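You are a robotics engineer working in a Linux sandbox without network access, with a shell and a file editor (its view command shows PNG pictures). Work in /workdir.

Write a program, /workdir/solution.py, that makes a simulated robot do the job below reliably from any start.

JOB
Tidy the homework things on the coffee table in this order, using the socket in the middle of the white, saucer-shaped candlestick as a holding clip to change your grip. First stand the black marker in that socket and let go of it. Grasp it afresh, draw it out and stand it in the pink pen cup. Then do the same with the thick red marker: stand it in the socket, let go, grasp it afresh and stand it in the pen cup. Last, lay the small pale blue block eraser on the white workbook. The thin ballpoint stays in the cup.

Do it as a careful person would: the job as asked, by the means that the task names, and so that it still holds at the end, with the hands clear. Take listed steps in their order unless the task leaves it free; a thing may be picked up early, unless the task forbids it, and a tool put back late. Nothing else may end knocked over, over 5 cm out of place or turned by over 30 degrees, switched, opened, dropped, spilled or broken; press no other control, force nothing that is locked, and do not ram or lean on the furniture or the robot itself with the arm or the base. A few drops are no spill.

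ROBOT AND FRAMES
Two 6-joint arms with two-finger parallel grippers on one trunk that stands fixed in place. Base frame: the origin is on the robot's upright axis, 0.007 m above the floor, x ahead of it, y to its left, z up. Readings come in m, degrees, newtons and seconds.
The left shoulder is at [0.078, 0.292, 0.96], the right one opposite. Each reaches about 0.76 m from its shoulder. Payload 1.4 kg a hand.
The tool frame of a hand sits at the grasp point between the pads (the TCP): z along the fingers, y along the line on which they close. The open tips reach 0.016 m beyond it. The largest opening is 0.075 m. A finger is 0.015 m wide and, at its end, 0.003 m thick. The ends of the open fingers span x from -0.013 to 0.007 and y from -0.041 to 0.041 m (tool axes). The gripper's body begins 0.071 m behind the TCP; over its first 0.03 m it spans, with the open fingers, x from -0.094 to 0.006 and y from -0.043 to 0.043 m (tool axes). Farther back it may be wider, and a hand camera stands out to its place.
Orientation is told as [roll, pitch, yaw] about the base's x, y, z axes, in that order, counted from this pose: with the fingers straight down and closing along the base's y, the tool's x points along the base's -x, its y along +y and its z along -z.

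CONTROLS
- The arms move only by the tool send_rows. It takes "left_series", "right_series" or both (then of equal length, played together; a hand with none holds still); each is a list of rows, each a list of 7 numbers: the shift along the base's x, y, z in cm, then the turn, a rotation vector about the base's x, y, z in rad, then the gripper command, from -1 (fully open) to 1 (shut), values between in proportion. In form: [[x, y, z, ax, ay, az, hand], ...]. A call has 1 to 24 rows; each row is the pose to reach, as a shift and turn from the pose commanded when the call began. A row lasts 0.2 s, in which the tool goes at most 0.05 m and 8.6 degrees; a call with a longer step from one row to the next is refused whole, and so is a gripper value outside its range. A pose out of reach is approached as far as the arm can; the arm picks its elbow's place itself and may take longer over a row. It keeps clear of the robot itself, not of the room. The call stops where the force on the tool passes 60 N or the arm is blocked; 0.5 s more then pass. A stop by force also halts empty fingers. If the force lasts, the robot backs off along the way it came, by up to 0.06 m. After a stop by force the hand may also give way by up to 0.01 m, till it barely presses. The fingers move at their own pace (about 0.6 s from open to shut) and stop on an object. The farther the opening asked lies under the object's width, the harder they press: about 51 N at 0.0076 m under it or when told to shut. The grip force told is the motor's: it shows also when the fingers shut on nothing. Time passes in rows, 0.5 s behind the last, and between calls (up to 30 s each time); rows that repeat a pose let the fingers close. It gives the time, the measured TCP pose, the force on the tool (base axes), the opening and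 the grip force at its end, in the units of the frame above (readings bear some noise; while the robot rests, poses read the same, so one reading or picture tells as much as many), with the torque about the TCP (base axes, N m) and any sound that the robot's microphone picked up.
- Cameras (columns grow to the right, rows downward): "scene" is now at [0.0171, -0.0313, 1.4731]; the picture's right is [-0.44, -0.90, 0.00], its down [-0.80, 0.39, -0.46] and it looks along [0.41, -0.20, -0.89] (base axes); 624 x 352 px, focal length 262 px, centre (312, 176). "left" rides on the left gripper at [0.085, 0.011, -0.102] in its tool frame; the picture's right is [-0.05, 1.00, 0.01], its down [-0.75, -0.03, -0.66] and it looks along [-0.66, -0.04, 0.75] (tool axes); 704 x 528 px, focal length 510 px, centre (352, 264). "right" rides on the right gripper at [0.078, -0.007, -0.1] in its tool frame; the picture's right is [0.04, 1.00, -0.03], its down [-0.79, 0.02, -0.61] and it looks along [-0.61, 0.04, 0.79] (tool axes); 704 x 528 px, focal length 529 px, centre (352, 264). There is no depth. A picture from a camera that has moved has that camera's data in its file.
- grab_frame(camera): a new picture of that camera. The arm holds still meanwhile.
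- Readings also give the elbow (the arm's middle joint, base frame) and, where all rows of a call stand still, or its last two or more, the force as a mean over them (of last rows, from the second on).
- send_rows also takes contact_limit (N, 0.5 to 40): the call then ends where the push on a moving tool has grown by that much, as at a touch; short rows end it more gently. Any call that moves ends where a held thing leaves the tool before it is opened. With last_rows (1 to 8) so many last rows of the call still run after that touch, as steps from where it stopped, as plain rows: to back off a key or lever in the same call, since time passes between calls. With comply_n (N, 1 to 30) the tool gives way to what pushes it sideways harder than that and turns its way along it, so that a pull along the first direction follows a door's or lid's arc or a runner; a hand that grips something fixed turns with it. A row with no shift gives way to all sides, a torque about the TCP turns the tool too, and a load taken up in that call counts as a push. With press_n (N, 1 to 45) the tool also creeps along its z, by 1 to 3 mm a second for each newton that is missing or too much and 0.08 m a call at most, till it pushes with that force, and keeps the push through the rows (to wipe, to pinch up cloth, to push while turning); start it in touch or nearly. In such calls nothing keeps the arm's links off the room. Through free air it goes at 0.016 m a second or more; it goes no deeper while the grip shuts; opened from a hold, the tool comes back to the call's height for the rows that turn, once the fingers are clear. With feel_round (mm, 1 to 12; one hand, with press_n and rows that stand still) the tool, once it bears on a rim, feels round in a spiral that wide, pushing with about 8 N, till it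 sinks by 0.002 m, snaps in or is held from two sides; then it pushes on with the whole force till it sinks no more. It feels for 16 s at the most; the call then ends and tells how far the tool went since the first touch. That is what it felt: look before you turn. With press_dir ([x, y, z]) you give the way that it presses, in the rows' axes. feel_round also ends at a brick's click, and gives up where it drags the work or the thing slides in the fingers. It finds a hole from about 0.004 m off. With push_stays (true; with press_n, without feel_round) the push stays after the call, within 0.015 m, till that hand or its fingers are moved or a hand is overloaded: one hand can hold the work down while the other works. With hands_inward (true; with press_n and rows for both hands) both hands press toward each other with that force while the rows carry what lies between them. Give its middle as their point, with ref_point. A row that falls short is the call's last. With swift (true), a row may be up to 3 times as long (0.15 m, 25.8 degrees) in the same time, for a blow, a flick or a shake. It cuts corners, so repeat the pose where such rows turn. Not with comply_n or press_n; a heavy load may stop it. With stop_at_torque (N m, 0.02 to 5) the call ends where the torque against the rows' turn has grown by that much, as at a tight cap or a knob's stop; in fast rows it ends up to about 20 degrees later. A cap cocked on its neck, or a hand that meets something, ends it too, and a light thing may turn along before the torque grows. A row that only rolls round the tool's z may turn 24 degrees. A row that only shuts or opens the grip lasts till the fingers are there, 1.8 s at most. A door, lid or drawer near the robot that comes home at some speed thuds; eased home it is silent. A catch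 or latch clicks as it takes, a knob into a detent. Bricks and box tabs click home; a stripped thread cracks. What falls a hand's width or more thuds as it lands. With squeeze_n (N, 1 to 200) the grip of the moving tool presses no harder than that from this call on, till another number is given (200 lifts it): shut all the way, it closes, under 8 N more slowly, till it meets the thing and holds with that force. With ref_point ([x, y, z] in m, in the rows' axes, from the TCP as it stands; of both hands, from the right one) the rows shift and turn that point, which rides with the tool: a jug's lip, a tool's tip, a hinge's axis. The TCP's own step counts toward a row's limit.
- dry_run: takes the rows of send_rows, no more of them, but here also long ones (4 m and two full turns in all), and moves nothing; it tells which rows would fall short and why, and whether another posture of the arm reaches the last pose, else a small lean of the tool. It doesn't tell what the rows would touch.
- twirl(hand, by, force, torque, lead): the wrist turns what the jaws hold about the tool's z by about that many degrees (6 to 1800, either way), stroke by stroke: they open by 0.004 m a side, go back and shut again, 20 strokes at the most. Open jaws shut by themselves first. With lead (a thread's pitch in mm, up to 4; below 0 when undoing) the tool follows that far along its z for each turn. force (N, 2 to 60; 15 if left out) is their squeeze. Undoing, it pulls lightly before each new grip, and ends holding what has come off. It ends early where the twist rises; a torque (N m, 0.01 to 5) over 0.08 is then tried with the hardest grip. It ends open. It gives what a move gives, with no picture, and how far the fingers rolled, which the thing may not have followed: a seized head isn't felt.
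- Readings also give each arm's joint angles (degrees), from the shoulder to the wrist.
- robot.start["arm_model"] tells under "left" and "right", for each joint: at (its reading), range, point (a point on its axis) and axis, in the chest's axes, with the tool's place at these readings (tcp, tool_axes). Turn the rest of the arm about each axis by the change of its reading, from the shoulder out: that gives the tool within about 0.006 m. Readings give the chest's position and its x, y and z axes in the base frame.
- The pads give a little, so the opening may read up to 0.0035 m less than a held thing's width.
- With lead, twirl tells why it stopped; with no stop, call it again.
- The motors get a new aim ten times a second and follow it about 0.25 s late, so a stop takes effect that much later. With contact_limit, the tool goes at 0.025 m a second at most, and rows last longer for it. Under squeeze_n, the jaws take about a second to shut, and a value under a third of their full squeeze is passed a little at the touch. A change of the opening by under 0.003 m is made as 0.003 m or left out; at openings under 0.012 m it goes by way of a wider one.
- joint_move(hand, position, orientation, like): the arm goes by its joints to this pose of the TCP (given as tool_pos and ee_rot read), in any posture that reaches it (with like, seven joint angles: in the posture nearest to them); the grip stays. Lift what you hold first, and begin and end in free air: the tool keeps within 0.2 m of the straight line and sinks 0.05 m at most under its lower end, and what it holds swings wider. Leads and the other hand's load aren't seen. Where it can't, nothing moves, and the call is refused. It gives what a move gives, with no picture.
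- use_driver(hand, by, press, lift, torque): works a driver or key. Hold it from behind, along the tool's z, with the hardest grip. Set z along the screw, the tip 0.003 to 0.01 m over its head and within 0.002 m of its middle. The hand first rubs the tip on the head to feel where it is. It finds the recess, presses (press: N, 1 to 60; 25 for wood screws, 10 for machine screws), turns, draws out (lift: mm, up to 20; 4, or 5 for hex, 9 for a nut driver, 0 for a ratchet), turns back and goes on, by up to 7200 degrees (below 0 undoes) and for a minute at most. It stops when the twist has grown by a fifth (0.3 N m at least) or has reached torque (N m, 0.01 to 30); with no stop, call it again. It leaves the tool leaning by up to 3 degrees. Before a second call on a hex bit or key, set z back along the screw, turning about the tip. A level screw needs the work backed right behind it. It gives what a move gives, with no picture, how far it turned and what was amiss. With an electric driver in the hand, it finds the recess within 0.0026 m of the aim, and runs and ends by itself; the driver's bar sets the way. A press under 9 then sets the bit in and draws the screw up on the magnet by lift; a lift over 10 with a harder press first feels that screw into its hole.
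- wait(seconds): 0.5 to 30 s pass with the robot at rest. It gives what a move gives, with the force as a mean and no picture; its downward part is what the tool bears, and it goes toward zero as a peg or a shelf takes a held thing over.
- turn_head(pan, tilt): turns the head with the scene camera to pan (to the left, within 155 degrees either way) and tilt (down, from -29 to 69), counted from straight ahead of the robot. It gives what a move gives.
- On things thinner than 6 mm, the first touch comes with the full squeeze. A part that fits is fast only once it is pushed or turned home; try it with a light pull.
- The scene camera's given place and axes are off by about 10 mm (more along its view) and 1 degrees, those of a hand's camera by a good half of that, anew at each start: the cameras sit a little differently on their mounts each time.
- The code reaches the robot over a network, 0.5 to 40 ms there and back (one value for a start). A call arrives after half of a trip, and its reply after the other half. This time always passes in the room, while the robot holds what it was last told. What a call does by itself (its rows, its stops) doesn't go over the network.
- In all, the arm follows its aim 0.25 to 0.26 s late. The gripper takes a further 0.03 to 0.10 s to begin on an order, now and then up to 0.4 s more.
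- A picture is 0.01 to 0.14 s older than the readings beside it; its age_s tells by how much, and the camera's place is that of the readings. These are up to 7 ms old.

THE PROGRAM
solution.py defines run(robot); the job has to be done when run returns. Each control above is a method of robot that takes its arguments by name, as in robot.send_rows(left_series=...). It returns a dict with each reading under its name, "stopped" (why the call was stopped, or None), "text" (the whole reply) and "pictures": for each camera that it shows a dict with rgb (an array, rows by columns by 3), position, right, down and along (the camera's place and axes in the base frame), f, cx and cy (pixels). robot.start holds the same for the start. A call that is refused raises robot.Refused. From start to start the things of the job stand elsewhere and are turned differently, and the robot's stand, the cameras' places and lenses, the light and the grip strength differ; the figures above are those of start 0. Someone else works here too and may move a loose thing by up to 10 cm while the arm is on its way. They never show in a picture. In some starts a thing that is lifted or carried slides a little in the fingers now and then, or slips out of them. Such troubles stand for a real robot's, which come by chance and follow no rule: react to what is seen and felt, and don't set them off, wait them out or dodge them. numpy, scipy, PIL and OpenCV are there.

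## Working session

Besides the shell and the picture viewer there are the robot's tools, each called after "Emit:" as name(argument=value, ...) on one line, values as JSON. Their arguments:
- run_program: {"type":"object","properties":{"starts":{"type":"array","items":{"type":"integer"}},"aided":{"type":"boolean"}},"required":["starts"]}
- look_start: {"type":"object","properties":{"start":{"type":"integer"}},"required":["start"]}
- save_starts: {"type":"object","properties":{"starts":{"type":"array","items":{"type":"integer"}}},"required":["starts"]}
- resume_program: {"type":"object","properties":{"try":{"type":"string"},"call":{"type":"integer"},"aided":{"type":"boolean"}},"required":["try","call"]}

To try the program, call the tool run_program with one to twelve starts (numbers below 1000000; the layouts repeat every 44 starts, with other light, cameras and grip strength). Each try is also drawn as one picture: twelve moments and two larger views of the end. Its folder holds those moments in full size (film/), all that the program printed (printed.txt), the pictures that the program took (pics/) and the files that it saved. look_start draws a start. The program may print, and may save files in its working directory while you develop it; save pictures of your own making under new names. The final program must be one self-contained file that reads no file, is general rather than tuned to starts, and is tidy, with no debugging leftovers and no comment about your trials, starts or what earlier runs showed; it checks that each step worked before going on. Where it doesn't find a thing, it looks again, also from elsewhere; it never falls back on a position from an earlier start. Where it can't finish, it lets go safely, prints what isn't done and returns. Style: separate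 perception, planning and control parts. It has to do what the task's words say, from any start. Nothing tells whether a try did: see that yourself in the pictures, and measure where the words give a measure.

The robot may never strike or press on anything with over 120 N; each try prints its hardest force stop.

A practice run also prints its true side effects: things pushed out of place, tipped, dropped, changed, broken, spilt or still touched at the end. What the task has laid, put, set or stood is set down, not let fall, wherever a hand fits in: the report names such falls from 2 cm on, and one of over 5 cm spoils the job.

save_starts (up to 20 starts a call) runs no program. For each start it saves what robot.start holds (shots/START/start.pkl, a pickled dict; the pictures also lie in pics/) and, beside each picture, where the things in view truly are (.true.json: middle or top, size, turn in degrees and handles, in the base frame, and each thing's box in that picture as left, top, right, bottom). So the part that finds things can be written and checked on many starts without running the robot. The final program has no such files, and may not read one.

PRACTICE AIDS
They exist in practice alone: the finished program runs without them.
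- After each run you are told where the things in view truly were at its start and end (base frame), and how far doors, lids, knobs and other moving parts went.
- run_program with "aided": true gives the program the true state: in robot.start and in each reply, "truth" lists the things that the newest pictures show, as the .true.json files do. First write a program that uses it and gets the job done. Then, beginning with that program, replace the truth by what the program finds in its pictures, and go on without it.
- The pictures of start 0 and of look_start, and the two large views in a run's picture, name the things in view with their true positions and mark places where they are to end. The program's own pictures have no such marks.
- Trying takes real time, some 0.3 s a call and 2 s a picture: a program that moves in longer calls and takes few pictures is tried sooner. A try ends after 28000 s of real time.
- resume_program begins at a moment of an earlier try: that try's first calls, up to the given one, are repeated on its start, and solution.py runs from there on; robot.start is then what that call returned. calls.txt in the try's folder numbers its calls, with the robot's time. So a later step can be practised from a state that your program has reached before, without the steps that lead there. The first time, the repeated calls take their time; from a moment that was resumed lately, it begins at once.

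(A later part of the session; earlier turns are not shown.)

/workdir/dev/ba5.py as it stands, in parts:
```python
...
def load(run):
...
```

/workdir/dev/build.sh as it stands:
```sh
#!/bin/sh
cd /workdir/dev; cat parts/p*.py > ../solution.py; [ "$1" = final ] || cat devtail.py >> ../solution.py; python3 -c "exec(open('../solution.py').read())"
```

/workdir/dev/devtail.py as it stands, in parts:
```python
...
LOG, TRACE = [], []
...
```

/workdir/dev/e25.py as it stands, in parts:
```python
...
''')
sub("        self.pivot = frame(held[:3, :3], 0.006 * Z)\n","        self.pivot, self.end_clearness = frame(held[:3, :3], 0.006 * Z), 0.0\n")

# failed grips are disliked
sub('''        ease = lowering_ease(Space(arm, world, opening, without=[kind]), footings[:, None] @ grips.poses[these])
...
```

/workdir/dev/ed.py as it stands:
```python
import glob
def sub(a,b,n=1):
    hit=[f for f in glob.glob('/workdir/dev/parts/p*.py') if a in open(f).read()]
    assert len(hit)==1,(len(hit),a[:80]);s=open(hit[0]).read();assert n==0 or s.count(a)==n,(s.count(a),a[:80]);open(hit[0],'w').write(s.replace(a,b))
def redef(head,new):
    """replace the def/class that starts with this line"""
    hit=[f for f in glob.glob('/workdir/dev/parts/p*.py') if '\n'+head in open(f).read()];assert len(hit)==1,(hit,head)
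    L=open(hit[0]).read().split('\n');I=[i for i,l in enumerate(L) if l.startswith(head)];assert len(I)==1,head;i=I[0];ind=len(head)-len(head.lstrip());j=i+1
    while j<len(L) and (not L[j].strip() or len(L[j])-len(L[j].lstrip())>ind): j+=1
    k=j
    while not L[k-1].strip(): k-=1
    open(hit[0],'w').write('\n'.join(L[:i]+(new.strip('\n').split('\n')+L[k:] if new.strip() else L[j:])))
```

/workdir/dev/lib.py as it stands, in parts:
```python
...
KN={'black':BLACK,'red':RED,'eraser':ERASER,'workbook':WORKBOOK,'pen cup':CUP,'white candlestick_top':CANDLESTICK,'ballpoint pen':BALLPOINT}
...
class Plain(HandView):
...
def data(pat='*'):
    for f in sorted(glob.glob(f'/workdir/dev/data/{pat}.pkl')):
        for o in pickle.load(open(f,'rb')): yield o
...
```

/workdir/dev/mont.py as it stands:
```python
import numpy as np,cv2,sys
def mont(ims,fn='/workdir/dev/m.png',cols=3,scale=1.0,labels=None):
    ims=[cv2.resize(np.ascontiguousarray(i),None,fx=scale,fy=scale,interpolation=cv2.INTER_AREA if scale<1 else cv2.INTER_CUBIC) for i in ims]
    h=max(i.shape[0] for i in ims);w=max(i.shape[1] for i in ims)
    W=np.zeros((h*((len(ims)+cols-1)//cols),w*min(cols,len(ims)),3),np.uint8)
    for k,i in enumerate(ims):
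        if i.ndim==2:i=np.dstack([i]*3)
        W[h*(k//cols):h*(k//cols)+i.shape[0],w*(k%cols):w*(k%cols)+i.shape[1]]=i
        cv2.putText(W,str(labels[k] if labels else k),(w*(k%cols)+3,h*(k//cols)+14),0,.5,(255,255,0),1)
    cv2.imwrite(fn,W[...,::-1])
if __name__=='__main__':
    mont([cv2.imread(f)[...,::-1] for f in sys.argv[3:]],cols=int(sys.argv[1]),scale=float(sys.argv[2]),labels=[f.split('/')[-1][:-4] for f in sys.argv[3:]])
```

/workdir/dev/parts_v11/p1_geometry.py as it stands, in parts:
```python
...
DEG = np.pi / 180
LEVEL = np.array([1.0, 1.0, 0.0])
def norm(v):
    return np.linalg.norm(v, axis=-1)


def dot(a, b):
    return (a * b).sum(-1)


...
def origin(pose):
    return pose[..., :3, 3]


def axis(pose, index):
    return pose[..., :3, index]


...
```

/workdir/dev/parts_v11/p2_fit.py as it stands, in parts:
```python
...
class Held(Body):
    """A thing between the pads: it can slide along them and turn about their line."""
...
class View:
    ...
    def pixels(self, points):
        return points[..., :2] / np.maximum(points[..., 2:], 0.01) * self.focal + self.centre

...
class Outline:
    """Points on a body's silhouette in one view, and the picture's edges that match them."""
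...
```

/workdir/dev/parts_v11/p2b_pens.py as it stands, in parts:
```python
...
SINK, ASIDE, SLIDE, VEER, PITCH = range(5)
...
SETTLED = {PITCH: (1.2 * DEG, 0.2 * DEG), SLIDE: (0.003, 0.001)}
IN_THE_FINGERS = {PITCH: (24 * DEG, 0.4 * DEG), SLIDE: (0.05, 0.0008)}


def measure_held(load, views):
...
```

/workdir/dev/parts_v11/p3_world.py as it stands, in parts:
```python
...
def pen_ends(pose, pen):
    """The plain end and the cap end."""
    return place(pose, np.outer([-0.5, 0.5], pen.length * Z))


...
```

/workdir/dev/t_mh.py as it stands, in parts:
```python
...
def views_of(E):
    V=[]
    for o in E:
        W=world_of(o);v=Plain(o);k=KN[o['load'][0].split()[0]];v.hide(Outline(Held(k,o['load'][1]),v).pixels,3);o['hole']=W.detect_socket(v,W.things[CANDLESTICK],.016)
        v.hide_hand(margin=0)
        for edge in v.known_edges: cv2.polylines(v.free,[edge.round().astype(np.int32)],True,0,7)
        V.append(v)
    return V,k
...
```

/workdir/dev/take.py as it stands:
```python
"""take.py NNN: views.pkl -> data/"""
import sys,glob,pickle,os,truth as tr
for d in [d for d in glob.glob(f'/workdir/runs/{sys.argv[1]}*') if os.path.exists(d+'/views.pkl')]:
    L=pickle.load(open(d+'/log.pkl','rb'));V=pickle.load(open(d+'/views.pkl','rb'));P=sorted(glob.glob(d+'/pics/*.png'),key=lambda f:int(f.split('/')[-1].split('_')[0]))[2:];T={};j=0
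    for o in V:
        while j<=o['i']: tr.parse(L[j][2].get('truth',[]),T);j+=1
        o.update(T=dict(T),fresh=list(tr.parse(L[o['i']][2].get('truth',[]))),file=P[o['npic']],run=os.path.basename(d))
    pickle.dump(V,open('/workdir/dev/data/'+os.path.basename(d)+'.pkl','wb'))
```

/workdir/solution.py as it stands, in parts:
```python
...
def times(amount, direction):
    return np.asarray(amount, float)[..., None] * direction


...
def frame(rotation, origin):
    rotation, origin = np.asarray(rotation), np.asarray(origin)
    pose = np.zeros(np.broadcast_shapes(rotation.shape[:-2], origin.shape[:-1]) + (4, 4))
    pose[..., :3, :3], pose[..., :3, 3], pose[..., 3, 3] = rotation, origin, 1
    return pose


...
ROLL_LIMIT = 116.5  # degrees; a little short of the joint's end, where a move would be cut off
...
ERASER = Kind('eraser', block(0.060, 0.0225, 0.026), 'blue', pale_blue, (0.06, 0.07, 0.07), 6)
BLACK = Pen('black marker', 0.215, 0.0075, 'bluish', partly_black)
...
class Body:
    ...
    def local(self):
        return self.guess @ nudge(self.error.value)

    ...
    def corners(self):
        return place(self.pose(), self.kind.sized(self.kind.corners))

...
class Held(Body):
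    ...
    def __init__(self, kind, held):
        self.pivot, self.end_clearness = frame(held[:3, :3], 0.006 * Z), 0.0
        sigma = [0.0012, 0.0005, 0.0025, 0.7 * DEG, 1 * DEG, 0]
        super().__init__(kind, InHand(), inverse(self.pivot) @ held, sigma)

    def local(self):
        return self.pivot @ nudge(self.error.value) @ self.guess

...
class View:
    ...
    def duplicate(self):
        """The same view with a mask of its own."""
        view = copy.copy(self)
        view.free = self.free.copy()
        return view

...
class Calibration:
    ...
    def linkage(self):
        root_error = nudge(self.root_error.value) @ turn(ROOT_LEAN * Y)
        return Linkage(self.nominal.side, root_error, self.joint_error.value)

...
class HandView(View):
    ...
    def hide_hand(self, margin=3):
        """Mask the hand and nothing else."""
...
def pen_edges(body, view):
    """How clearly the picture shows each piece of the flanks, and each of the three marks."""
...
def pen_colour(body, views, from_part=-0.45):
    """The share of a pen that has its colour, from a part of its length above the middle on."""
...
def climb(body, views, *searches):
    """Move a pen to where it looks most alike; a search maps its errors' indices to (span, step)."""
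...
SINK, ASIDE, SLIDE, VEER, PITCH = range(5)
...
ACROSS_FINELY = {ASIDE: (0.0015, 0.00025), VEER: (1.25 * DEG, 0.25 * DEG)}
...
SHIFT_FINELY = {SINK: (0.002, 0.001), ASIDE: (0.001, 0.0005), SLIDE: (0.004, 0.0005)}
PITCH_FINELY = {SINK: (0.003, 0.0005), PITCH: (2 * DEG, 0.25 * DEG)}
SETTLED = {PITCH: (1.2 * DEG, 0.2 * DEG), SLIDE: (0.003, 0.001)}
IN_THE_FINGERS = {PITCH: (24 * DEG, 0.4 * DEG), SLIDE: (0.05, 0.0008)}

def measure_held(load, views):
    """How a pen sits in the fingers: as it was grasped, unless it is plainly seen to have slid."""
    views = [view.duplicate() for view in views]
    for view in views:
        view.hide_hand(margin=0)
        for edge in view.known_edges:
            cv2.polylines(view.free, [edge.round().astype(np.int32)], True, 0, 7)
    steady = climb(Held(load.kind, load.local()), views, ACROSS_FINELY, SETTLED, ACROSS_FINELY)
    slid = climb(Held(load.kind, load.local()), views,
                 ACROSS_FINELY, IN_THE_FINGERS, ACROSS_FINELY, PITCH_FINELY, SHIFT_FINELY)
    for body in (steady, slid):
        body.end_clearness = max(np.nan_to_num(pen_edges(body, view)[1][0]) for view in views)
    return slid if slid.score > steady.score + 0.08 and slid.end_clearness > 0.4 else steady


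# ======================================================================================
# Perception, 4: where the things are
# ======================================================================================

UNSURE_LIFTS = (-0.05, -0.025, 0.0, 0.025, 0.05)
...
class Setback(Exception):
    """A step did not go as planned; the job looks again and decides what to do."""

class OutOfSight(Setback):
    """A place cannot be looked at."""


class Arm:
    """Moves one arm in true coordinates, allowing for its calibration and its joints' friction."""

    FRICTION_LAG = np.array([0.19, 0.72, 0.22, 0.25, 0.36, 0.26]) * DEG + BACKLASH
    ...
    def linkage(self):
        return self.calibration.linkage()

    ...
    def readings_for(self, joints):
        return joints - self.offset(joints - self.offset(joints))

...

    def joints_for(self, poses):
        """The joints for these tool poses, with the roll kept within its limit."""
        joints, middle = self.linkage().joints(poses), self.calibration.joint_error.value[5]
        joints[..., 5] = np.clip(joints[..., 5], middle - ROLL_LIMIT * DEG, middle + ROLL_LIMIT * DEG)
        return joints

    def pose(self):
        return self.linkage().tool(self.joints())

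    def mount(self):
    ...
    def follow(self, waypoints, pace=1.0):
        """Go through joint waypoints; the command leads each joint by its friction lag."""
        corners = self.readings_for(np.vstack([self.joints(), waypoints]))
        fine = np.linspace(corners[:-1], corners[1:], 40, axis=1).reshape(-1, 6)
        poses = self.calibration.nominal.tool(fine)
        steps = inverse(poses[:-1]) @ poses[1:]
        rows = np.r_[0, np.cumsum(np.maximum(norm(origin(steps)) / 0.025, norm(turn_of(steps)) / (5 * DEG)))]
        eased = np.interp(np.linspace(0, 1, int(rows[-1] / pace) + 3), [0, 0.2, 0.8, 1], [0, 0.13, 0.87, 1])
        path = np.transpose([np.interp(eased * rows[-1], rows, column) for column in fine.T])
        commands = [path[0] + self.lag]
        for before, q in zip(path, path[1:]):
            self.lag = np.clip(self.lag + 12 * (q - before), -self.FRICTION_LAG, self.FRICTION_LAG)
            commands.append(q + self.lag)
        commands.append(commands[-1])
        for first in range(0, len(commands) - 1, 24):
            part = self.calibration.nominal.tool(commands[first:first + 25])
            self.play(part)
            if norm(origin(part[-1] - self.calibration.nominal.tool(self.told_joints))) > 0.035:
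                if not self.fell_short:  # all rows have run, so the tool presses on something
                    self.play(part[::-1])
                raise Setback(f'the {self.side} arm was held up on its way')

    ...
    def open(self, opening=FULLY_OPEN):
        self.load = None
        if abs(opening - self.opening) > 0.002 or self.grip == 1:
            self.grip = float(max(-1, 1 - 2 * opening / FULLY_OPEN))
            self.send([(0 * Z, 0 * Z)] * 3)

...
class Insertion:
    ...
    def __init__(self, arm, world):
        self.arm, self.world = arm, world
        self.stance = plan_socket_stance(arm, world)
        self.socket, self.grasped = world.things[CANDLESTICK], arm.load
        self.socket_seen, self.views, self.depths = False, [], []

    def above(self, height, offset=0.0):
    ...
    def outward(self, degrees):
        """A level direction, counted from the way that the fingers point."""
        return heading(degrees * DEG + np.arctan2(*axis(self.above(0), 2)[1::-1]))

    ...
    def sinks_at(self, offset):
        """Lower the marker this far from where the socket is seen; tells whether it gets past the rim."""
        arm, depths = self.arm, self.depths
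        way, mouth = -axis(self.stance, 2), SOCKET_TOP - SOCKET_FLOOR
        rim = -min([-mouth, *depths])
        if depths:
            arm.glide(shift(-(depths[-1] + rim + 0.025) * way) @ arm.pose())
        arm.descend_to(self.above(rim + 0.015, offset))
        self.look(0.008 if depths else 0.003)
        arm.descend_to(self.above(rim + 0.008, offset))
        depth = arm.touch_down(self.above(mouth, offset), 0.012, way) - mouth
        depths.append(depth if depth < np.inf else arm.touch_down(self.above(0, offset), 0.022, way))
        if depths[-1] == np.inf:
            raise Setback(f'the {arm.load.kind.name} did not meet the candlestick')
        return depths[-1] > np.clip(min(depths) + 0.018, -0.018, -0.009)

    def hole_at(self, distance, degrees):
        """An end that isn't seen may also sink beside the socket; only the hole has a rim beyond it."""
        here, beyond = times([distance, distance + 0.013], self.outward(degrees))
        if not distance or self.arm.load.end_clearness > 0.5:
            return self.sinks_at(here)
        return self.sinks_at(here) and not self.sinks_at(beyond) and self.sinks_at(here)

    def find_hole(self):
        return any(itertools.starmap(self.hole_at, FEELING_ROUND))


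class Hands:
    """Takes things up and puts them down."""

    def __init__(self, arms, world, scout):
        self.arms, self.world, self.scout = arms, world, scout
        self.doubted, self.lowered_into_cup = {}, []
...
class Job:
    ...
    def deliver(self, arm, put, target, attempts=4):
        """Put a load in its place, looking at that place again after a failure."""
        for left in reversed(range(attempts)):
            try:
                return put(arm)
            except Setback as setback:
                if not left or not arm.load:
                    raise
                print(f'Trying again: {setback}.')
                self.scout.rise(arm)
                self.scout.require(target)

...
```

```bash
cd /workdir/dev && python3 take.py 049; grep -h SETBACK ../runs/049*/trace.txt | sort | uniq -c; cat > t_eo.py <<'E'
from lib import *
from t_mh import views_of
def episodes(pat):
    cur=[];seen=set()
    for o in list(data(pat))+[dict(load=None)]:
        ok=o['load'] and o['load'][0]!='eraser' and 'candlestick' in o['things']
        if ok:
            k=KN[o['load'][0].split()[0]];P=o['tool']@o['load'][1];e=pen_ends(P,k)[0]-origin(o['things']['candlestick'][0]);ok=norm(e*LEVEL)<.07 and e[2]<.13 and P[2,2]>.9
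        if ok and (not cur or (cur[-1]['run']==o['run'] and cur[-1]['prior'][1]==o['prior'][1])): cur.append(o)
        else:
            if len(cur)>=3 and (cur[0]['run'],cur[0]['prior'][1]) not in seen: seen.add((cur[0]['run'],cur[0]['prior'][1]));yield cur[:5]
            cur=[o] if ok else []
def slant(H): return np.arctan2(H[0,2],-H[2,2])/DEG
if __name__=='__main__':
    ES=sorted([E for E in episodes('049*') if slant(E[0]['prior'][0])<50],key=lambda E:slant(E[0]['prior'][0]));ims=[];lab=[];print(len(ES))
    for E in ES[::2][:20]:
        o=E[2];v=Plain(o);k=KN[o['load'][0].split()[0]];im=np.clip((v.rgb/255.)**.6*255,0,255).astype(np.uint8)
        for u in Outline(Held(k,o['prior'][0]),v).pixels[::4]: cv2.circle(im,tuple(np.clip(u,-99,9999).round().astype(int).tolist()),1,(0,255,0),-1)
        ims.append(im[110:350,255:425]);lab.append('%.0f'%slant(o['prior'][0]))
    mont(ims,cols=10,labels=lab,scale=1)
E
python3 t_eo.py
```

```text
      2 SETBACK the candlestick is not seen where it was
      1 SETBACK the fingers did not get down beside the black marker
34
```

View /workdir/dev/m.png

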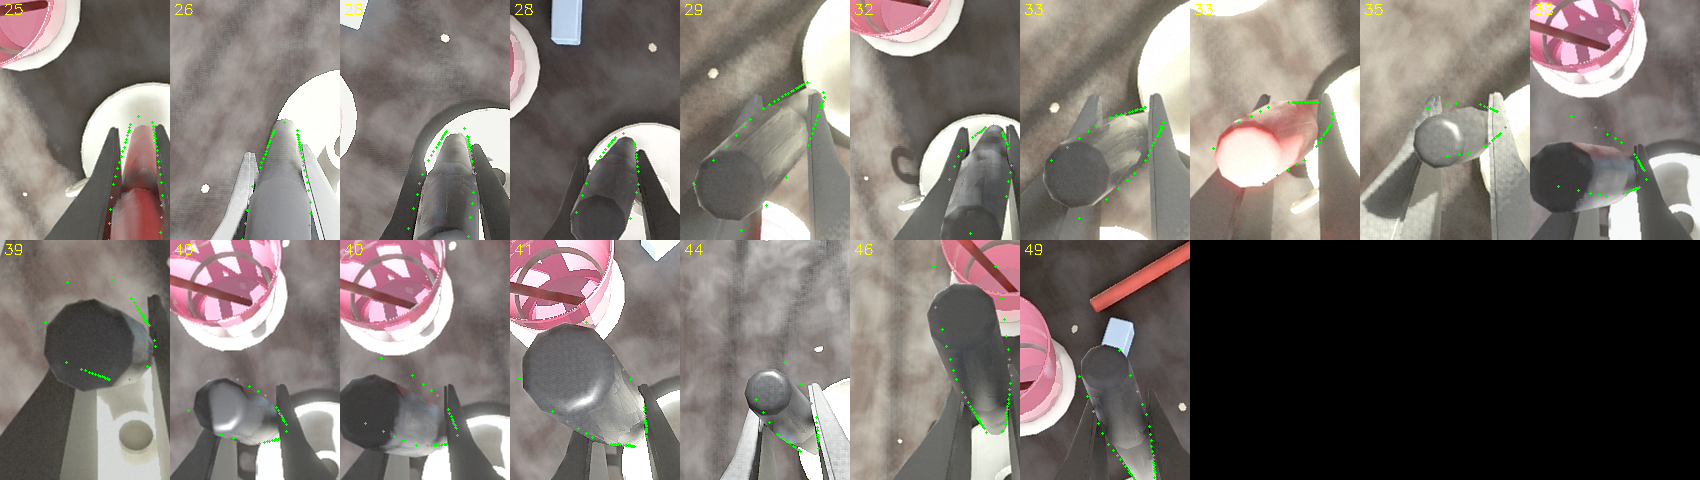

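```bash
cd /workdir/dev && md5sum ../solution.py && cat > t_eo2.py <<'E'
from t_eo import *
R=np.random.default_rng(1);part=int(sys.argv[1]);out=[]
def both(load,V):
    steady=climb(Held(load.kind,load.local()),V,ACROSS_FINELY,SETTLED,ACROSS_FINELY)
    slid=climb(Held(load.kind,load.local()),V,ACROSS_FINELY,IN_THE_FINGERS,ACROSS_FINELY,PITCH_FINELY,SHIFT_FINELY)
    return [dict(score=b.score,end=max(np.nan_to_num(pen_edges(b,v)[1][0]) for v in V),colour=pen_colour(b,V),least=min(pen_colour(b,[v]) for v in V),local=b.local(),e=b.error.value,
                 flanks=np.array([pen_edges(b,v)[0] for v in V]),marks=np.array([pen_edges(b,v)[1] for v in V])) for b in (steady,slid)]
for j,E in enumerate(E for p in ('023*','024*','025*','03*','04*') for E in episodes(p)):
    if j%2!=part or len(E)<5: continue
    V,k=views_of(E);H=E[0]['prior'][0]
    for d in [0]+list(R.uniform(8,24,3 if slant(H)<50 else 1)):
        b=Held(k,H);b.error.value=np.array([0,0,R.uniform(-.008,.008)*bool(d),0,0,0]);b.error.value[PITCH]=d*DEG
        if slant(b.local())<slant(H)-1: b.error.value[PITCH]*=-1
        out.append(dict(run=E[0]['run'],i=E[0]['i'],k=k.name,H=H,d=d,prior=b.local(),r3=both(b,V[:3]),r5=both(b,V)))
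pickle.dump(out,open('eo%d.pkl'%part,'wb'))
E
(OMP_NUM_THREADS=1 python3 t_eo2.py 0 & OMP_NUM_THREADS=1 python3 t_eo2.py 1 & wait); ls -la eo*.pkl
```

```text
38f90ccc16ee35ef8c4f711c0db4ae08  ../solution.py
Still running in the background as job /tmp/bash_jobs.1000/6a85f41c4973 (pid 7371).Traceback (most recent call last):
  File "/workdir/dev/t_eo2.py", line 1, in <module>
    from t_eo import *
  File "/workdir/dev/t_eo.py", line 1, in <module>
    from lib import *
  File "/workdir/dev/lib.py", line 38, in <module>
    if os.path.exists('/workdir/dev/m.png'): os.remove('/workdir/dev/m.png')
                                             ~~~~~~~~~^^^^^^^^^^^^^^^^^^^^^^
FileNotFoundError: [Errno 2] No such file or directory: '/workdir/dev/m.png'
```

```bash
cd /workdir/dev && ps aux | grep "t_eo2" | grep -v grep | awk '{print $10,$11,$12,$13}'; P=$(ps aux | grep "python3 t_eo2" | grep -v "grep\|bash" | awk '{print $13}' | head -1); echo running $P; (OMP_NUM_THREADS=1 nohup python3 t_eo2.py $((1-P)) > eo.log 2>&1 &) ; sleep 560; ls -la eo*.pkl
```

```text
running
-rw-r--r-- 1 agent agent 527962 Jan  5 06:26 eo0.pkl
```

```bash
cd /workdir/dev && cat > t_eo3.py <<'E'
from t_eo import *
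D=sum([pickle.load(open(f,'rb')) for f in glob.glob('eo?.pkl')],[])
def err(o,r):
    k=KN[o['k'].split()[0]];e=pen_ends(r['local'],k)[0]-pen_ends(o['H'],k)[0];a=axis(o['H'],2);return norm(e-dot(e,a)*a)*1e3,dot(e,a)*1e3
if __name__=='__main__':
  for name in('black marker','red marker'):
    G={}
    for o in D:
        if o['k']!=name: continue
        st,sl=o['r5'];ch=sl if sl['score']>st['score']+.08 and sl['end']>.4 else st
        G.setdefault(('slid' if ch is sl else 'steady','pivoted' if o['d'] else 'still','low' if slant(o['H'])<49 else 'usual','ok' if err(o,ch)[0]<9 else 'WRONG'),[]).append([ch['score'],ch['end'],ch['colour'],ch['least']])
    print(name,'  score | end | colour | least colour  (min 10% 50% 90% max)')
    for g in sorted(G): print(' ',' '.join(g).ljust(28),'%3d'%len(G[g]),' | '.join(' '.join('%3.0f'%(100*x) for x in c) for c in np.quantile(G[g],[0,.1,.5,.9,1],axis=0).T))
E
while pgrep -f t_eo2.py >/dev/null && [ ! -f eo1.pkl ]; do sleep 10; done; python3 t_eo3.py
```

```text
black marker   score | end | colour | least colour  (min 10% 50% 90% max)
  slid pivoted low WRONG         8  24  25  33  37  42 |  46  46  68  83  85 |  56  59  76  93  94 |  38  42  59  88  88
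  slid pivoted low ok           20  25  28  37  48  57 |  56  65  74  84  84 |  79  81  96  98 100 |  56  69  88  94 100
  slid pivoted usual WRONG       8  27  29  34  39  46 |  43  46  72  84  86 |  71  72  76  93  95 |  50  59  66  79  88
  slid pivoted usual ok         33  31  40  50  54  57 |  52  57  79  87  89 |  86  91  94 100 100 |  75  88  94  99 100
  slid still low ok              1  39  39  39  39  39 |  71  71  71  71  71 |  96  96  96  96  96 |  88  88  88  88  88
  slid still usual WRONG         1  32  32  32  32  32 |  58  58  58  58  58 |  98  98  98  98  98 |  94  94  94  94  94
  slid still usual ok            5  39  40  41  53  54 |  53  57  69  74  76 |  89  89  91  94  94 |  75  78  81  88  88
  steady pivoted low WRONG      47  10  15  19  25  25 |   0   0  25  62  75 |  56  60  84  98 100 |  31  38  62  94 100
  steady pivoted usual WRONG    16  12  17  25  36  40 |   0   0  11  69  86 |  71  76  82  92  94 |  50  66  75  84  94
  steady still low ok           24  24  24  26  38  56 |   0   0  58  80  85 |  84  85  92  96  98 |  62  69  81  88  94
  steady still usual ok         45  19  35  46  53  58 |   0   0  76  87  89 |  84  89  94 100 100 |  62  84  94 100 100
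red marker   score | end | colour | least colour  (min 10% 50% 90% max)
  slid pivoted low WRONG         4  30  32  36  39  40 |  56  58  68  83  87 |  49  51  58  76  84 |  38  41  50  59  62
  slid pivoted low ok            7  34  36  39  52  56 |  78  79  84  86  88 |  64  65  74  91  92 |  50  54  62  81  81
  slid pivoted usual WRONG       8  33  34  44  54  56 |  50  58  70  78  79 |  19  26  46  59  62 |  19  23  38  52  56
  slid pivoted usual ok         32  49  51  56  66  72 |  52  72  78  87  91 |  60  70  86  92 100 |  50  57  78  88 100
  slid still low WRONG           1  41  41  41  41  41 |  75  75  75  75  75 |  57  57  57  57  57 |  50  50  50  50  50
  slid still low ok              3  37  39  43  54  56 |  75  76  82  85  86 |  55  60  79  92  95 |  38  44  69  84  88
  slid still usual ok            3  52  53  54  58  59 |  72  73  76  86  88 |  78  80  88  90  90 |  69  71  81  86  88
  steady pivoted low WRONG      13  11  15  21  27  28 |   0   0   0  38  75 |  22  27  39  76  86 |  12  15  38  65  81
  steady pivoted usual WRONG     3  24  24  27  29  29 |   0   6  31  50  54 |  38  38  39  46  48 |  25  26  31  41  44
  steady still low ok            4  25  25  29  34  35 |   0   0   0  22  32 |  71  73  78  87  90 |  62  64  69  69  69
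  steady still usual ok         40  32  47  54  61  66 |   0  48  74  86  90 |  30  47  79  93 100 |  25  38  69  88 100
```

```bash
cd /workdir/dev && cat > t_eo4.py <<'E'
from t_eo3 import *
import collections
for least,col in((0,0),(.36,.6),(.40,.6),(.42,.63)):
    C=collections.Counter()
    for o in D:
        st,sl=o['r5'];k=KN[o['k'].split()[0]];far=norm(pen_ends(sl['local'],k)[0]-pen_ends(st['local'],k)[0])>.012
        ch=sl if sl['score']>st['score']+.08 and sl['end']>.4 and (not far or sl['score']>least and sl['colour']>col) else st
        C['pivoted' if o['d'] else 'still','ok' if err(o,ch)[0]<9 else 'WRONG '+('slid' if ch is sl else 'steady'),'trusted' if ch['score']>.37 else 'felt']+=1
    print(least,col,'; '.join('%s %d'%(' '.join(g),n) for g,n in sorted(C.items())))
E
python3 t_eo4.py
python3 - <<'E'
from ed import *
sub('''class OutOfSight(Setback):
    """A place cannot be looked at."""
''','''class OutOfSight(Setback):
    """A place cannot be looked at."""


class BadGrip(Setback):
    """The load doesn't sit in the fingers as believed; it has to be put down and taken anew."""
''')
redef("    def joints_for(self, poses):",'''
    def joints_for(self, poses):
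        """The joints for these tool poses; a roll that is only just past its limit is kept at it."""
        joints = self.linkage().joints(poses)
        roll = (joints[..., 5] - self.calibration.joint_error.value[5]) / DEG
        excess = roll - np.clip(roll, -ROLL_LIMIT, ROLL_LIMIT)
        joints[..., 5] -= np.where(abs(excess) < 3, excess * DEG, 0)
        return joints
''')
sub("""        corners = self.readings_for(np.vstack([self.joints(), waypoints]))
""","""        corners = self.readings_for(np.vstack([self.joints(), waypoints]))
        if abs(corners[-1, 5]) > (ROLL_LIMIT + 2) * DEG:
            raise Setback(f'the {self.side} wrist cannot turn that far')
""")
sub("""    return slid if slid.score > steady.score + 0.08 and slid.end_clearness > 0.4 else steady
""","""    far = norm(np.subtract(*(pen_ends(body.local(), load.kind)[0] for body in (steady, slid)))) > 0.012
    credible = not far or slid.score > 0.4 and pen_colour(slid, views) > 0.6
    return slid if credible and slid.score > steady.score + 0.08 and slid.end_clearness > 0.4 else steady
""")
sub("""        self.socket_seen, self.views, self.depths = False, [], []
""","""        self.socket_seen, self.views, self.depths, self.rimless_spots = False, [], [], 0
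""")
sub("raise Setback(f'the {arm.load.kind.name} did not meet the candlestick')","raise BadGrip(f'the {arm.load.kind.name} did not meet the candlestick')")
redef("    def hole_at(self, distance, degrees):",'''
    def hole_at(self, distance, degrees):
        """An end that isn't well seen may also sink beside the socket; only the hole has a rim beyond it."""
        here, beyond = times([distance, distance + 0.013], self.outward(degrees))
        if not self.sinks_at(here):
            return False
        load = self.arm.load
        if load.score > 0.37 and (not distance or load.end_clearness > 0.5):
            return True
        if not self.sinks_at(beyond):
            return self.sinks_at(here)
        self.rimless_spots += 1
        if self.rimless_spots > 1:
            raise BadGrip(f'the {load.kind.name} comes down beside the socket')
        return False
''')
sub("                if not left or not arm.load:\n","                if not left or not arm.load or isinstance(setback, BadGrip):\n")
E
./build.sh final && python3 lint.py | tail -3; cp final_v11.py ../solution.py
```

```text
0 0 pivoted WRONG slid felt 19; pivoted WRONG slid trusted 9; pivoted WRONG steady felt 77; pivoted WRONG steady trusted 2; pivoted ok felt 13; pivoted ok trusted 79; still WRONG slid felt 1; still WRONG slid trusted 1; still ok felt 34; still ok trusted 91
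0.36 0.6 pivoted WRONG slid felt 4; pivoted WRONG slid trusted 6; pivoted WRONG steady felt 108; pivoted WRONG steady trusted 2; pivoted ok felt 1; pivoted ok trusted 78; still ok felt 36; still ok trusted 91
0.4 0.6 pivoted WRONG slid felt 2; pivoted WRONG slid trusted 6; pivoted WRONG steady felt 121; pivoted WRONG steady trusted 2; pivoted ok trusted 68; still ok felt 36; still ok trusted 91
0.42 0.63 pivoted WRONG slid felt 2; pivoted WRONG slid trusted 5; pivoted WRONG steady felt 126; pivoted WRONG steady trusted 2; pivoted ok trusted 64; still ok felt 36; still ok trusted 91
local pose view
default never given deliver attempts
2320 lines; >110: 13 max 117
```

```bash
cd /workdir/dev && python3 - <<'E'
from ed import *
sub("IN_THE_FINGERS = {PITCH: (24 * DEG, 0.4 * DEG), SLIDE: (0.05, 0.0008)}\n","IN_THE_FINGERS = {PITCH: (24 * DEG, 0.4 * DEG), SLIDE: (0.05, 0.0008)}\nWELL_SEEN = 0.37  # the likeness from which a held pen's place is trusted\n")
sub("slid.score > 0.4 and pen_colour","slid.score > WELL_SEEN and pen_colour")
sub("load.score > 0.37 and","load.score > WELL_SEEN and")
E
python3 - <<'E'
from t_eo3 import *
for o in D:
    st,sl=o['r5'];k=KN[o['k'].split()[0]];far=norm(pen_ends(sl['local'],k)[0]-pen_ends(st['local'],k)[0])>.012
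    ch=sl if sl['score']>st['score']+.08 and sl['end']>.4 and (not far or sl['score']>.37 and sl['colour']>.6) else st
    if err(o,ch)[0]>=9 and ch['score']>.37: print(o['run'],o['i'],o['k'][:3],'slid' if ch is sl else 'steady','true %.0f prior %.0f est %.0f'%(slant(o['H']),slant(o['prior']),slant(ch['local'])),'err %.0f %.0f'%err(o,ch),'%.2f %.2f %.2f'%(ch['score'],ch['end'],ch['colour']),'slide %.0f'%(ch['e'][2]*1e3))
E
```

```text
023_start712 66 bla steady true 68 prior 78 est 77 err 24 5 0.37 0.00 0.80 slide -1
024_start1231 170 red slid true 68 prior 80 est 79 err 20 -5 0.43 0.67 0.62 slide -6
024_start1461 177 red slid true 62 prior 71 est 71 err 18 -3 0.44 0.78 0.35 slide -10
025_start2060 282 bla steady true 68 prior 80 est 79 err 22 -3 0.40 0.83 0.76 slide 2
049_start5035 266 bla slid true 38 prior 59 est 79 err 100 51 0.42 0.82 0.85 slide 10
049_start5046 587 red slid true 25 prior 42 est 26 err 12 -41 0.40 0.87 0.84 slide -36
025_start2060 73 bla slid true 68 prior 85 est 83 err 40 5 0.46 0.75 0.81 slide -7
037_start4204 179 red slid true 62 prior 74 est 72 err 20 -6 0.56 0.75 0.57 slide -10
```

```bash
cd /workdir/dev && python3 - <<'E'
from ed import *
sub("WELL_SEEN = 0.37  # the likeness from which a held pen's place is trusted\n","")
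redef("def measure_held(load, views):",'''
def measure_held(load, views):
    """How a pen sits in the fingers: as it was grasped, unless it is plainly seen to have slid."""
    views = [view.duplicate() for view in views]
    for view in views:
        view.hide_hand(margin=0)
        for edge in view.known_edges:
            cv2.polylines(view.free, [edge.round().astype(np.int32)], True, 0, 7)
    steady = climb(Held(load.kind, load.local()), views, ACROSS_FINELY, SETTLED, ACROSS_FINELY)
    slid = climb(Held(load.kind, load.local()), views,
                 ACROSS_FINELY, IN_THE_FINGERS, ACROSS_FINELY, PITCH_FINELY, SHIFT_FINELY)
    least_colour = 0.86 if load.kind is BLACK else 0.63  # the table, too, passes for black
    for body in (steady, slid):
        body.end_clearness = max(np.nan_to_num(pen_edges(body, view)[1][0]) for view in views)
        body.well_seen = body.score > 0.37 and pen_colour(body, views) > least_colour
    slight = norm(pen_ends(slid.local(), load.kind)[0] - pen_ends(steady.local(), load.kind)[0]) < 0.012
    better = slid.score > steady.score + 0.08 and slid.end_clearness > 0.4
    return slid if better and (slight or slid.well_seen) else steady
''')
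sub("load.score > WELL_SEEN and","load.well_seen and")
sub("""        self.pivot, self.end_clearness = frame(held[:3, :3], 0.006 * Z), 0.0
""","""        self.pivot = frame(held[:3, :3], 0.006 * Z)
        self.well_seen, self.end_clearness = False, 0.0
""")
E
cat > inj5.py <<'E'

# the first grasp of each marker from the table is believed 14-24 degrees steeper than it is
_pick, _N, _R = Hands.pick, {}, np.random.default_rng()
def _wrong(s, arm, kind, grip):
    _pick(s, arm, kind, grip)
    if kind is not ERASER and kind not in _N:
        _N[kind] = 1; H = arm.load.local(); b = Held(kind, H); d = _R.uniform(10, 32) * DEG * _R.choice([-1, 1])
        b.error.value[PITCH] = d; arm.load = Held(kind, b.local())
        TRACE.append('INJECT slant %.0f believed %.0f' % tuple(np.arctan2(P[0, 2], -P[2, 2]) / DEG for P in (H, b.local())))
Hands.pick = _wrong
_mh = measure_held
def measure_held(load, views):
    b = _mh(load, views); TRACE[-1] += ' well %d end %.2f slant %.0f' % (b.well_seen, b.end_clearness, np.arctan2(b.local()[0, 2], -b.local()[2, 2]) / DEG); return b
IN_THE_FINGERS[PITCH] = (6 * DEG, 0.4 * DEG)
E
sed -i 's/_R.uniform(10, 32)/_R.uniform(10, 22)/' inj5.py
./build.sh && cat inj5.py >> ../solution.py && python3 -c "exec(open('../solution.py').read())" && echo built
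```

```text
built
```

Emit:
run_program(starts=[5042,5026,4838,5035,4883], aided=true)

```text
start 5042: the program ran to its end; ended at 420 s after 281 calls; force stops 0; side effects: none; picture: runs/050_start5042/film.png
truly, at the start (base frame, m): marker middle [0.378, -0.056, 0.421], turned -93.0 degrees; white candlestick top [0.53, 0.162, 0.419], turned -3.0 degrees; marker middle [0.373, -0.08, 0.421], turned -93.0 degrees; eraser middle [0.333, 0.033, 0.428], turned 154.0 degrees; workbook middle [0.595, -0.336, 0.421], turned -95.0 degrees; ballpoint pen middle [0.541, -0.015, 0.501], turned 76.0 degrees; pen cup middle [0.561, -0.018, 0.477], turned 77.0 degrees; enamel candlestick middle [0.543, 0.161, 0.431], turned -3.0 degrees; coffee table middle [0.531, 0.022, 0.204], turned -95.0 degrees
truly, at the end (base frame, m): marker middle [0.592, 0.188, 0.426], turned 154.0 degrees; white candlestick top [0.55, 0.158, 0.419], turned -6.0 degrees; marker middle [0.373, -0.08, 0.421], turned -93.0 degrees; eraser middle [0.333, 0.033, 0.428], turned 154.0 degrees; workbook middle [0.595, -0.336, 0.421], turned -95.0 degrees
Trying again: the black marker comes down beside the socket.
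Trying again: the black marker cannot be reached.
Trying again: the black marker cannot be reached.
Trying again: the black marker cannot be reached.
Trying again: the black marker cannot be reached.
Trying again: the black marker cannot be reached.
Not done, as the black marker cannot be reached: stand the black marker in the cup; stand the red marker in the cup; lay the eraser on the workbook.

start 5026: the program ran to its end; ended at 284 s after 157 calls; force stops 0; side effects: none; picture: runs/050_start5026/film.png
truly, at the start (base frame, m): marker middle [0.419, -0.103, 0.45], turned -97.0 degrees; white candlestick top [0.59, 0.109, 0.448], turned -7.0 degrees; marker middle [0.41, -0.079, 0.45], turned -97.0 degrees; eraser middle [0.398, 0.092, 0.455], turned 129.0 degrees; workbook middle [0.566, -0.342, 0.45], turned -177.0 degrees; ballpoint pen middle [0.587, -0.087, 0.529], turned 107.0 degrees; enamel candlestick middle [0.603, 0.108, 0.46], turned -7.0 degrees; pen cup middle [0.606, -0.08, 0.505], turned 108.0 degrees
truly, at the end (base frame, m): marker middle [0.636, 0.073, 0.454], turned 12.0 degrees; white candlestick top [0.59, 0.1, 0.448], turned -3.0 degrees; marker middle [0.41, -0.079, 0.45], turned -97.0 degrees; eraser middle [0.398, 0.092, 0.455], turned 129.0 degrees; workbook middle [0.566, -0.342, 0.45], turned -177.0 degrees
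Trying again: the black marker cannot be reached.
Trying again: the black marker cannot be reached.
Trying again: the black marker cannot be reached.
Trying again: the black marker cannot be reached.
Trying again: the black marker cannot be reached.
Trying again: the black marker cannot be reached.
Not done, as the black marker cannot be reached: stand the black marker in the cup; stand the red marker in the cup; lay the eraser on the workbook.

start 4838: the program ran to its end; ended at 627 s after 372 calls; force stops 0; side effects: none; picture: runs/050_start4838/film.png
truly, at the start (base frame, m): marker middle [0.261, -0.213, 0.452], turned -94.0 degrees; white candlestick top [0.438, 0.055, 0.449], turned -4.0 degrees; marker middle [0.261, -0.143, 0.452], turned -94.0 degrees; eraser middle [0.364, -0.096, 0.457], turned -40.0 degrees; workbook middle [0.481, -0.451, 0.451], turned -35.0 degrees; ballpoint pen middle [0.453, -0.111, 0.531], turned -54.0 degrees; pen cup middle [0.437, -0.123, 0.507], turned -53.0 degrees; enamel candlestick middle [0.45, 0.054, 0.462], turned -4.0 degrees; coffee table middle [0.436, -0.085, 0.219], turned -96.0 degrees
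truly, at the end (base frame, m): marker middle [0.457, -0.145, 0.555], turned -177.0 degrees; white candlestick top [0.438, 0.055, 0.449], turned -4.0 degrees; pen cup top [0.437, -0.123, 0.448], turned -53.0 degrees; marker middle [0.435, -0.11, 0.541], turned -63.0 degrees; eraser middle [0.481, -0.455, 0.471], turned -86.0 degrees; workbook middle [0.481, -0.451, 0.451], turned -35.0 degrees

start 5035: the program ran to its end; ended at 971 s after 632 calls; force stops 0; side effects: none; picture: runs/050_start5035/film.png
truly, at the start (base frame, m): marker middle [0.284, 0.012, 0.451], turned -89.0 degrees; white candlestick top [0.434, 0.292, 0.449], turned 1.0 degrees; marker middle [0.278, 0.08, 0.451], turned -89.0 degrees; eraser middle [0.268, 0.136, 0.456], turned -25.0 degrees; workbook middle [0.406, -0.169, 0.451], turned -159.0 degrees; ballpoint pen middle [0.477, 0.133, 0.531], turned -90.0 degrees; enamel candlestick middle [0.446, 0.292, 0.461], turned 1.0 degrees; pen cup middle [0.457, 0.132, 0.507], turned -89.0 degrees; coffee table middle [0.445, 0.152, 0.223], turned -91.0 degrees; glass middle [0.607, 0.539, 0.509], turned -89.0 degrees
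truly, at the end (base frame, m): marker middle [0.48, 0.125, 0.549], turned -161.0 degrees; white candlestick top [0.447, 0.27, 0.449], turned 2.0 degrees; marker middle [0.456, 0.144, 0.54], turned -44.0 degrees; eraser middle [0.391, -0.149, 0.47], turned 12.0 degrees; workbook middle [0.406, -0.169, 0.451], turned -158.0 degrees; glass middle [0.607, 0.539, 0.509], turned -89.0 degrees

start 4883: the program ran to its end; ended at 900 s after 563 calls; force stops 0; side effects: none; picture: runs/050_start4883/film.png
truly, at the start (base frame, m): marker middle [0.302, -0.089, 0.447], turned -88.0 degrees; white candlestick top [0.447, 0.194, 0.445], turned 2.0 degrees; marker middle [0.294, -0.02, 0.447], turned -88.0 degrees; eraser middle [0.294, 0.159, 0.453], turned 58.0 degrees; workbook middle [0.539, -0.294, 0.447], turned -74.0 degrees; ballpoint pen middle [0.469, 0.029, 0.526], turned 24.0 degrees; enamel candlestick middle [0.46, 0.195, 0.457], turned 2.0 degrees; pen cup middle [0.478, 0.012, 0.502], turned 24.0 degrees; coffee table middle [0.46, 0.055, 0.218], turned -90.0 degrees; glass middle [0.616, 0.446, 0.505], turned -88.0 degrees
truly, at the end (base frame, m): marker middle [0.5, 0.03, 0.55], turned 85.0 degrees; white candlestick top [0.451, 0.194, 0.445], turned 1.0 degrees; pen cup top [0.478, 0.012, 0.444], turned 24.0 degrees; marker middle [0.468, 0.008, 0.536], turned -38.0 degrees; eraser middle [0.539, -0.293, 0.467], turned -24.0 degrees; workbook middle [0.539, -0.294, 0.447], turned -74.0 degrees
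Trying again: the black marker is not seen where it was.
Trying again: the black marker is not seen where it was.
Trying again: the red marker is not seen where it was.
```

```bash
cd /workdir/dev && ./build.sh final && md5sum ../solution.py
```

```text
980b878dda5961d30cd16cf9134de1ef  ../solution.py
```

```bash
cd /workdir/dev && for s in 5042 5026 5035 4838 4883; do echo "== $s"; grep "INJECT\|measure_held\|touch_down\|!!" ../runs/050_start$s/trace.txt | sed 's/ *measure_held.*marker:/ m/; s/ *touch_down([a-z]* *\(0\.[0-9]*\)*.*-> / T\1:/; s/ well / w/; s/ end / e/; s/ slant / s/' | head -44 | tr '\n' ';' | cut -c1-900; echo; done
```

```text
== 5042
 43 persist() !! the black marker cannot be reached; 43  advance_marker(black marker) !! the black marker comes down beside the socket; 58 T0.0080:-0.0035;INJECT s61 believed 41; 67   deliver(left candlestick) !! the black marker comes down beside the socket; 70 m0.29 w0 e0.00 s41; 72 m0.28 w0 e0.00 s41; 74 m0.24 w0 e0.00 s41; 76 m0.26 w0 e0.00 s41; 79 m0.24 w0 e0.00 s41; 82 m0.24 w0 e0.00 s41; 83 T0.0120:inf; 91 T0.0220:0.0022;105 T0.0120:inf;112 T0.0220:0.0005;123 T0.0120:inf;131 T0.0220:0.0016;145 T0.0120:inf;152 T0.0220:0.0010;165 m0.21 w0 e0.00 s41;167 m0.23 w0 e0.00 s41;169 m0.23 w0 e0.00 s42;171 m0.23 w0 e0.00 s42;174 m0.22 w0 e0.00 s41;177 m0.22 w0 e0.00 s41;179 T0.0120:inf;186 T0.0220:0.0011;198 T0.0120:inf;205 T0.0220:0.0012;218 T0.0120:inf;226 T0.0220:0.0001;238 T0.0120:inf;245 T0.0220:0.0010;252 T:-0.0013;257  advance_marker(black marker) !! the black marker cannot be reached

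== 5026
 42 persist() !! the black marker cannot be reached; 55 T0.0080:-0.0039;INJECT s55 believed 43; 67 m0.19 w0 e0.00 s42; 69 m0.21 w0 e0.06 s42; 71 m0.19 w0 e0.00 s43; 73 m0.19 w0 e0.11 s43; 76 m0.19 w0 e0.11 s43; 79 m0.20 w0 e0.13 s43; 81 T0.0120:inf; 88 T0.0220:-0.0015;100 T0.0120:0.0049;113 T0.0120:inf;121 T0.0220:-0.0013;130  advance_marker(black marker) !! the black marker cannot be reached;143  advance_marker(black marker) !! the black marker cannot be reached;145  advance_marker(black marker) !! the black marker cannot be reached;147  advance_marker(black marker) !! the black marker cannot be reached;149  advance_marker(black marker) !! the black marker cannot be reached;151  advance_marker(black marker) !! the black marker cannot be reached;153  advance_marker(black marker) !! the black marker cannot be reached;

== 5035
 56 T0.0080:0.0002;INJECT s74 believed 62; 69 m0.20 w0 e0.11 s62; 71 m0.23 w0 e0.00 s62; 73 m0.22 w0 e0.00 s62; 75 m0.20 w0 e0.10 s62; 78 m0.21 w0 e0.11 s62; 81 m0.20 w0 e0.11 s62; 83 T0.0120:inf; 90 T0.0220:-0.0009;101 T0.0120:0.0038;112 T0.0120:inf;120 T0.0220:-0.0011;160 T0.0080:-0.0008;173 T:-0.0010;193 T0.0080:-0.0029;206 m0.46 w1 e0.58 s61;208 m0.38 w1 e0.00 s63;210 m0.37 w0 e0.00 s63;212 m0.37 w0 e0.00 s63;215 m0.37 w0 e0.00 s63;218 m0.37 w0 e0.00 s63;220 T0.0120:0.0056;230 T0.0120:inf;237 T0.0220:0.0018;250 T0.0120:0.0059;261 T0.0120:0.0064;273 T0.0120:inf;280 T0.0220:0.0018;292 T0.0120:0.0060;305 T0.0120:inf;313 T0.0220:0.0020;347 m0.69 w1 e0.67 s10;349 T0.0250:-0.0029;384 T0.0080:-0.0048;INJECT s62 believed 45;396 m0.24 w0 e0.00 s44;398 m0.24 w0 e0.00 s44;400 m0.21 w0 e0.00 s44;402 m0.20 w0 e0.00 s43;405 m0.21 w0 e0.00 s44;408 m0.19 w0 e0.00 s43;410 T0.0120:inf;417 T0.0220:0.00

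== 4838
 58 T0.0080:-0.0009;INJECT s69 believed 53; 70 T:-0.0002; 95 T0.0080:-0.0003;108 m0.52 w1 e0.75 s62;110 m0.52 w1 e0.82 s62;112 m0.50 w1 e0.81 s62;114 m0.46 w1 e0.75 s62;117 m0.48 w1 e0.84 s62;120 m0.48 w1 e0.84 s62;121 T0.0120:inf;128 T0.0220:0.0004;163 m0.58 w1 e0.79 s-0;166 T0.0250:-0.0014;200 T0.0080:-0.0002;INJECT s89 believed 105;212 T:0.0010;237 T0.0080:-0.0038;249 m0.65 w1 e0.65 s55;251 m0.64 w1 e0.73 s55;253 m0.64 w1 e0.74 s55;255 m0.51 w1 e0.78 s55;258 m0.52 w1 e0.68 s55;261 m0.59 w1 e0.86 s55;262 T0.0120:inf;269 T0.0220:0.0010;306 m0.61 w1 e0.68 s9;308 T0.0250:-0.0060;346 T:inf;356 T:-0.0016;

== 4883
 43  advance_marker(black marker) !! the black marker is not seen where it was; 55 T0.0080:-0.0044; 74 T0.0080:-0.0014;INJECT s74 believed 61; 86 T:-0.0001; 98  advance_marker(black marker) !! the black marker is not seen where it was;118 T0.0080:-0.0018;131 m0.59 w1 e0.63 s61;133 m0.58 w1 e0.58 s61;135 m0.59 w1 e0.71 s61;137 m0.57 w1 e0.71 s61;140 m0.56 w1 e0.73 s61;143 m0.57 w1 e0.80 s61;144 T0.0120:inf;152 T0.0220:0.0005;187 m0.68 w1 e0.61 s11;189 T0.0250:-0.0003;227 T0.0080:-0.0012;INJECT s68 believed 50;239 m0.28 w0 e0.11 s49;241 m0.26 w0 e0.09 s50;243 m0.34 w0 e0.45 s43;245 m0.23 w0 e0.16 s49;248 m0.22 w0 e0.11 s49;251 m0.22 w0 e0.15 s50;253 T0.0120:inf;261 T0.0220:0.0001;275 T0.0120:0.0046;285 T0.0120:inf;293 T0.0220:0.0000;322 T0.0080:0.0013;336 T:-0.0001;348  advance_marker(red marker) !! the red marker is not seen where it was;363 T0.0080:-0.0000;375 m0.62 w0 e0.80 s61;377 m0.6
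```

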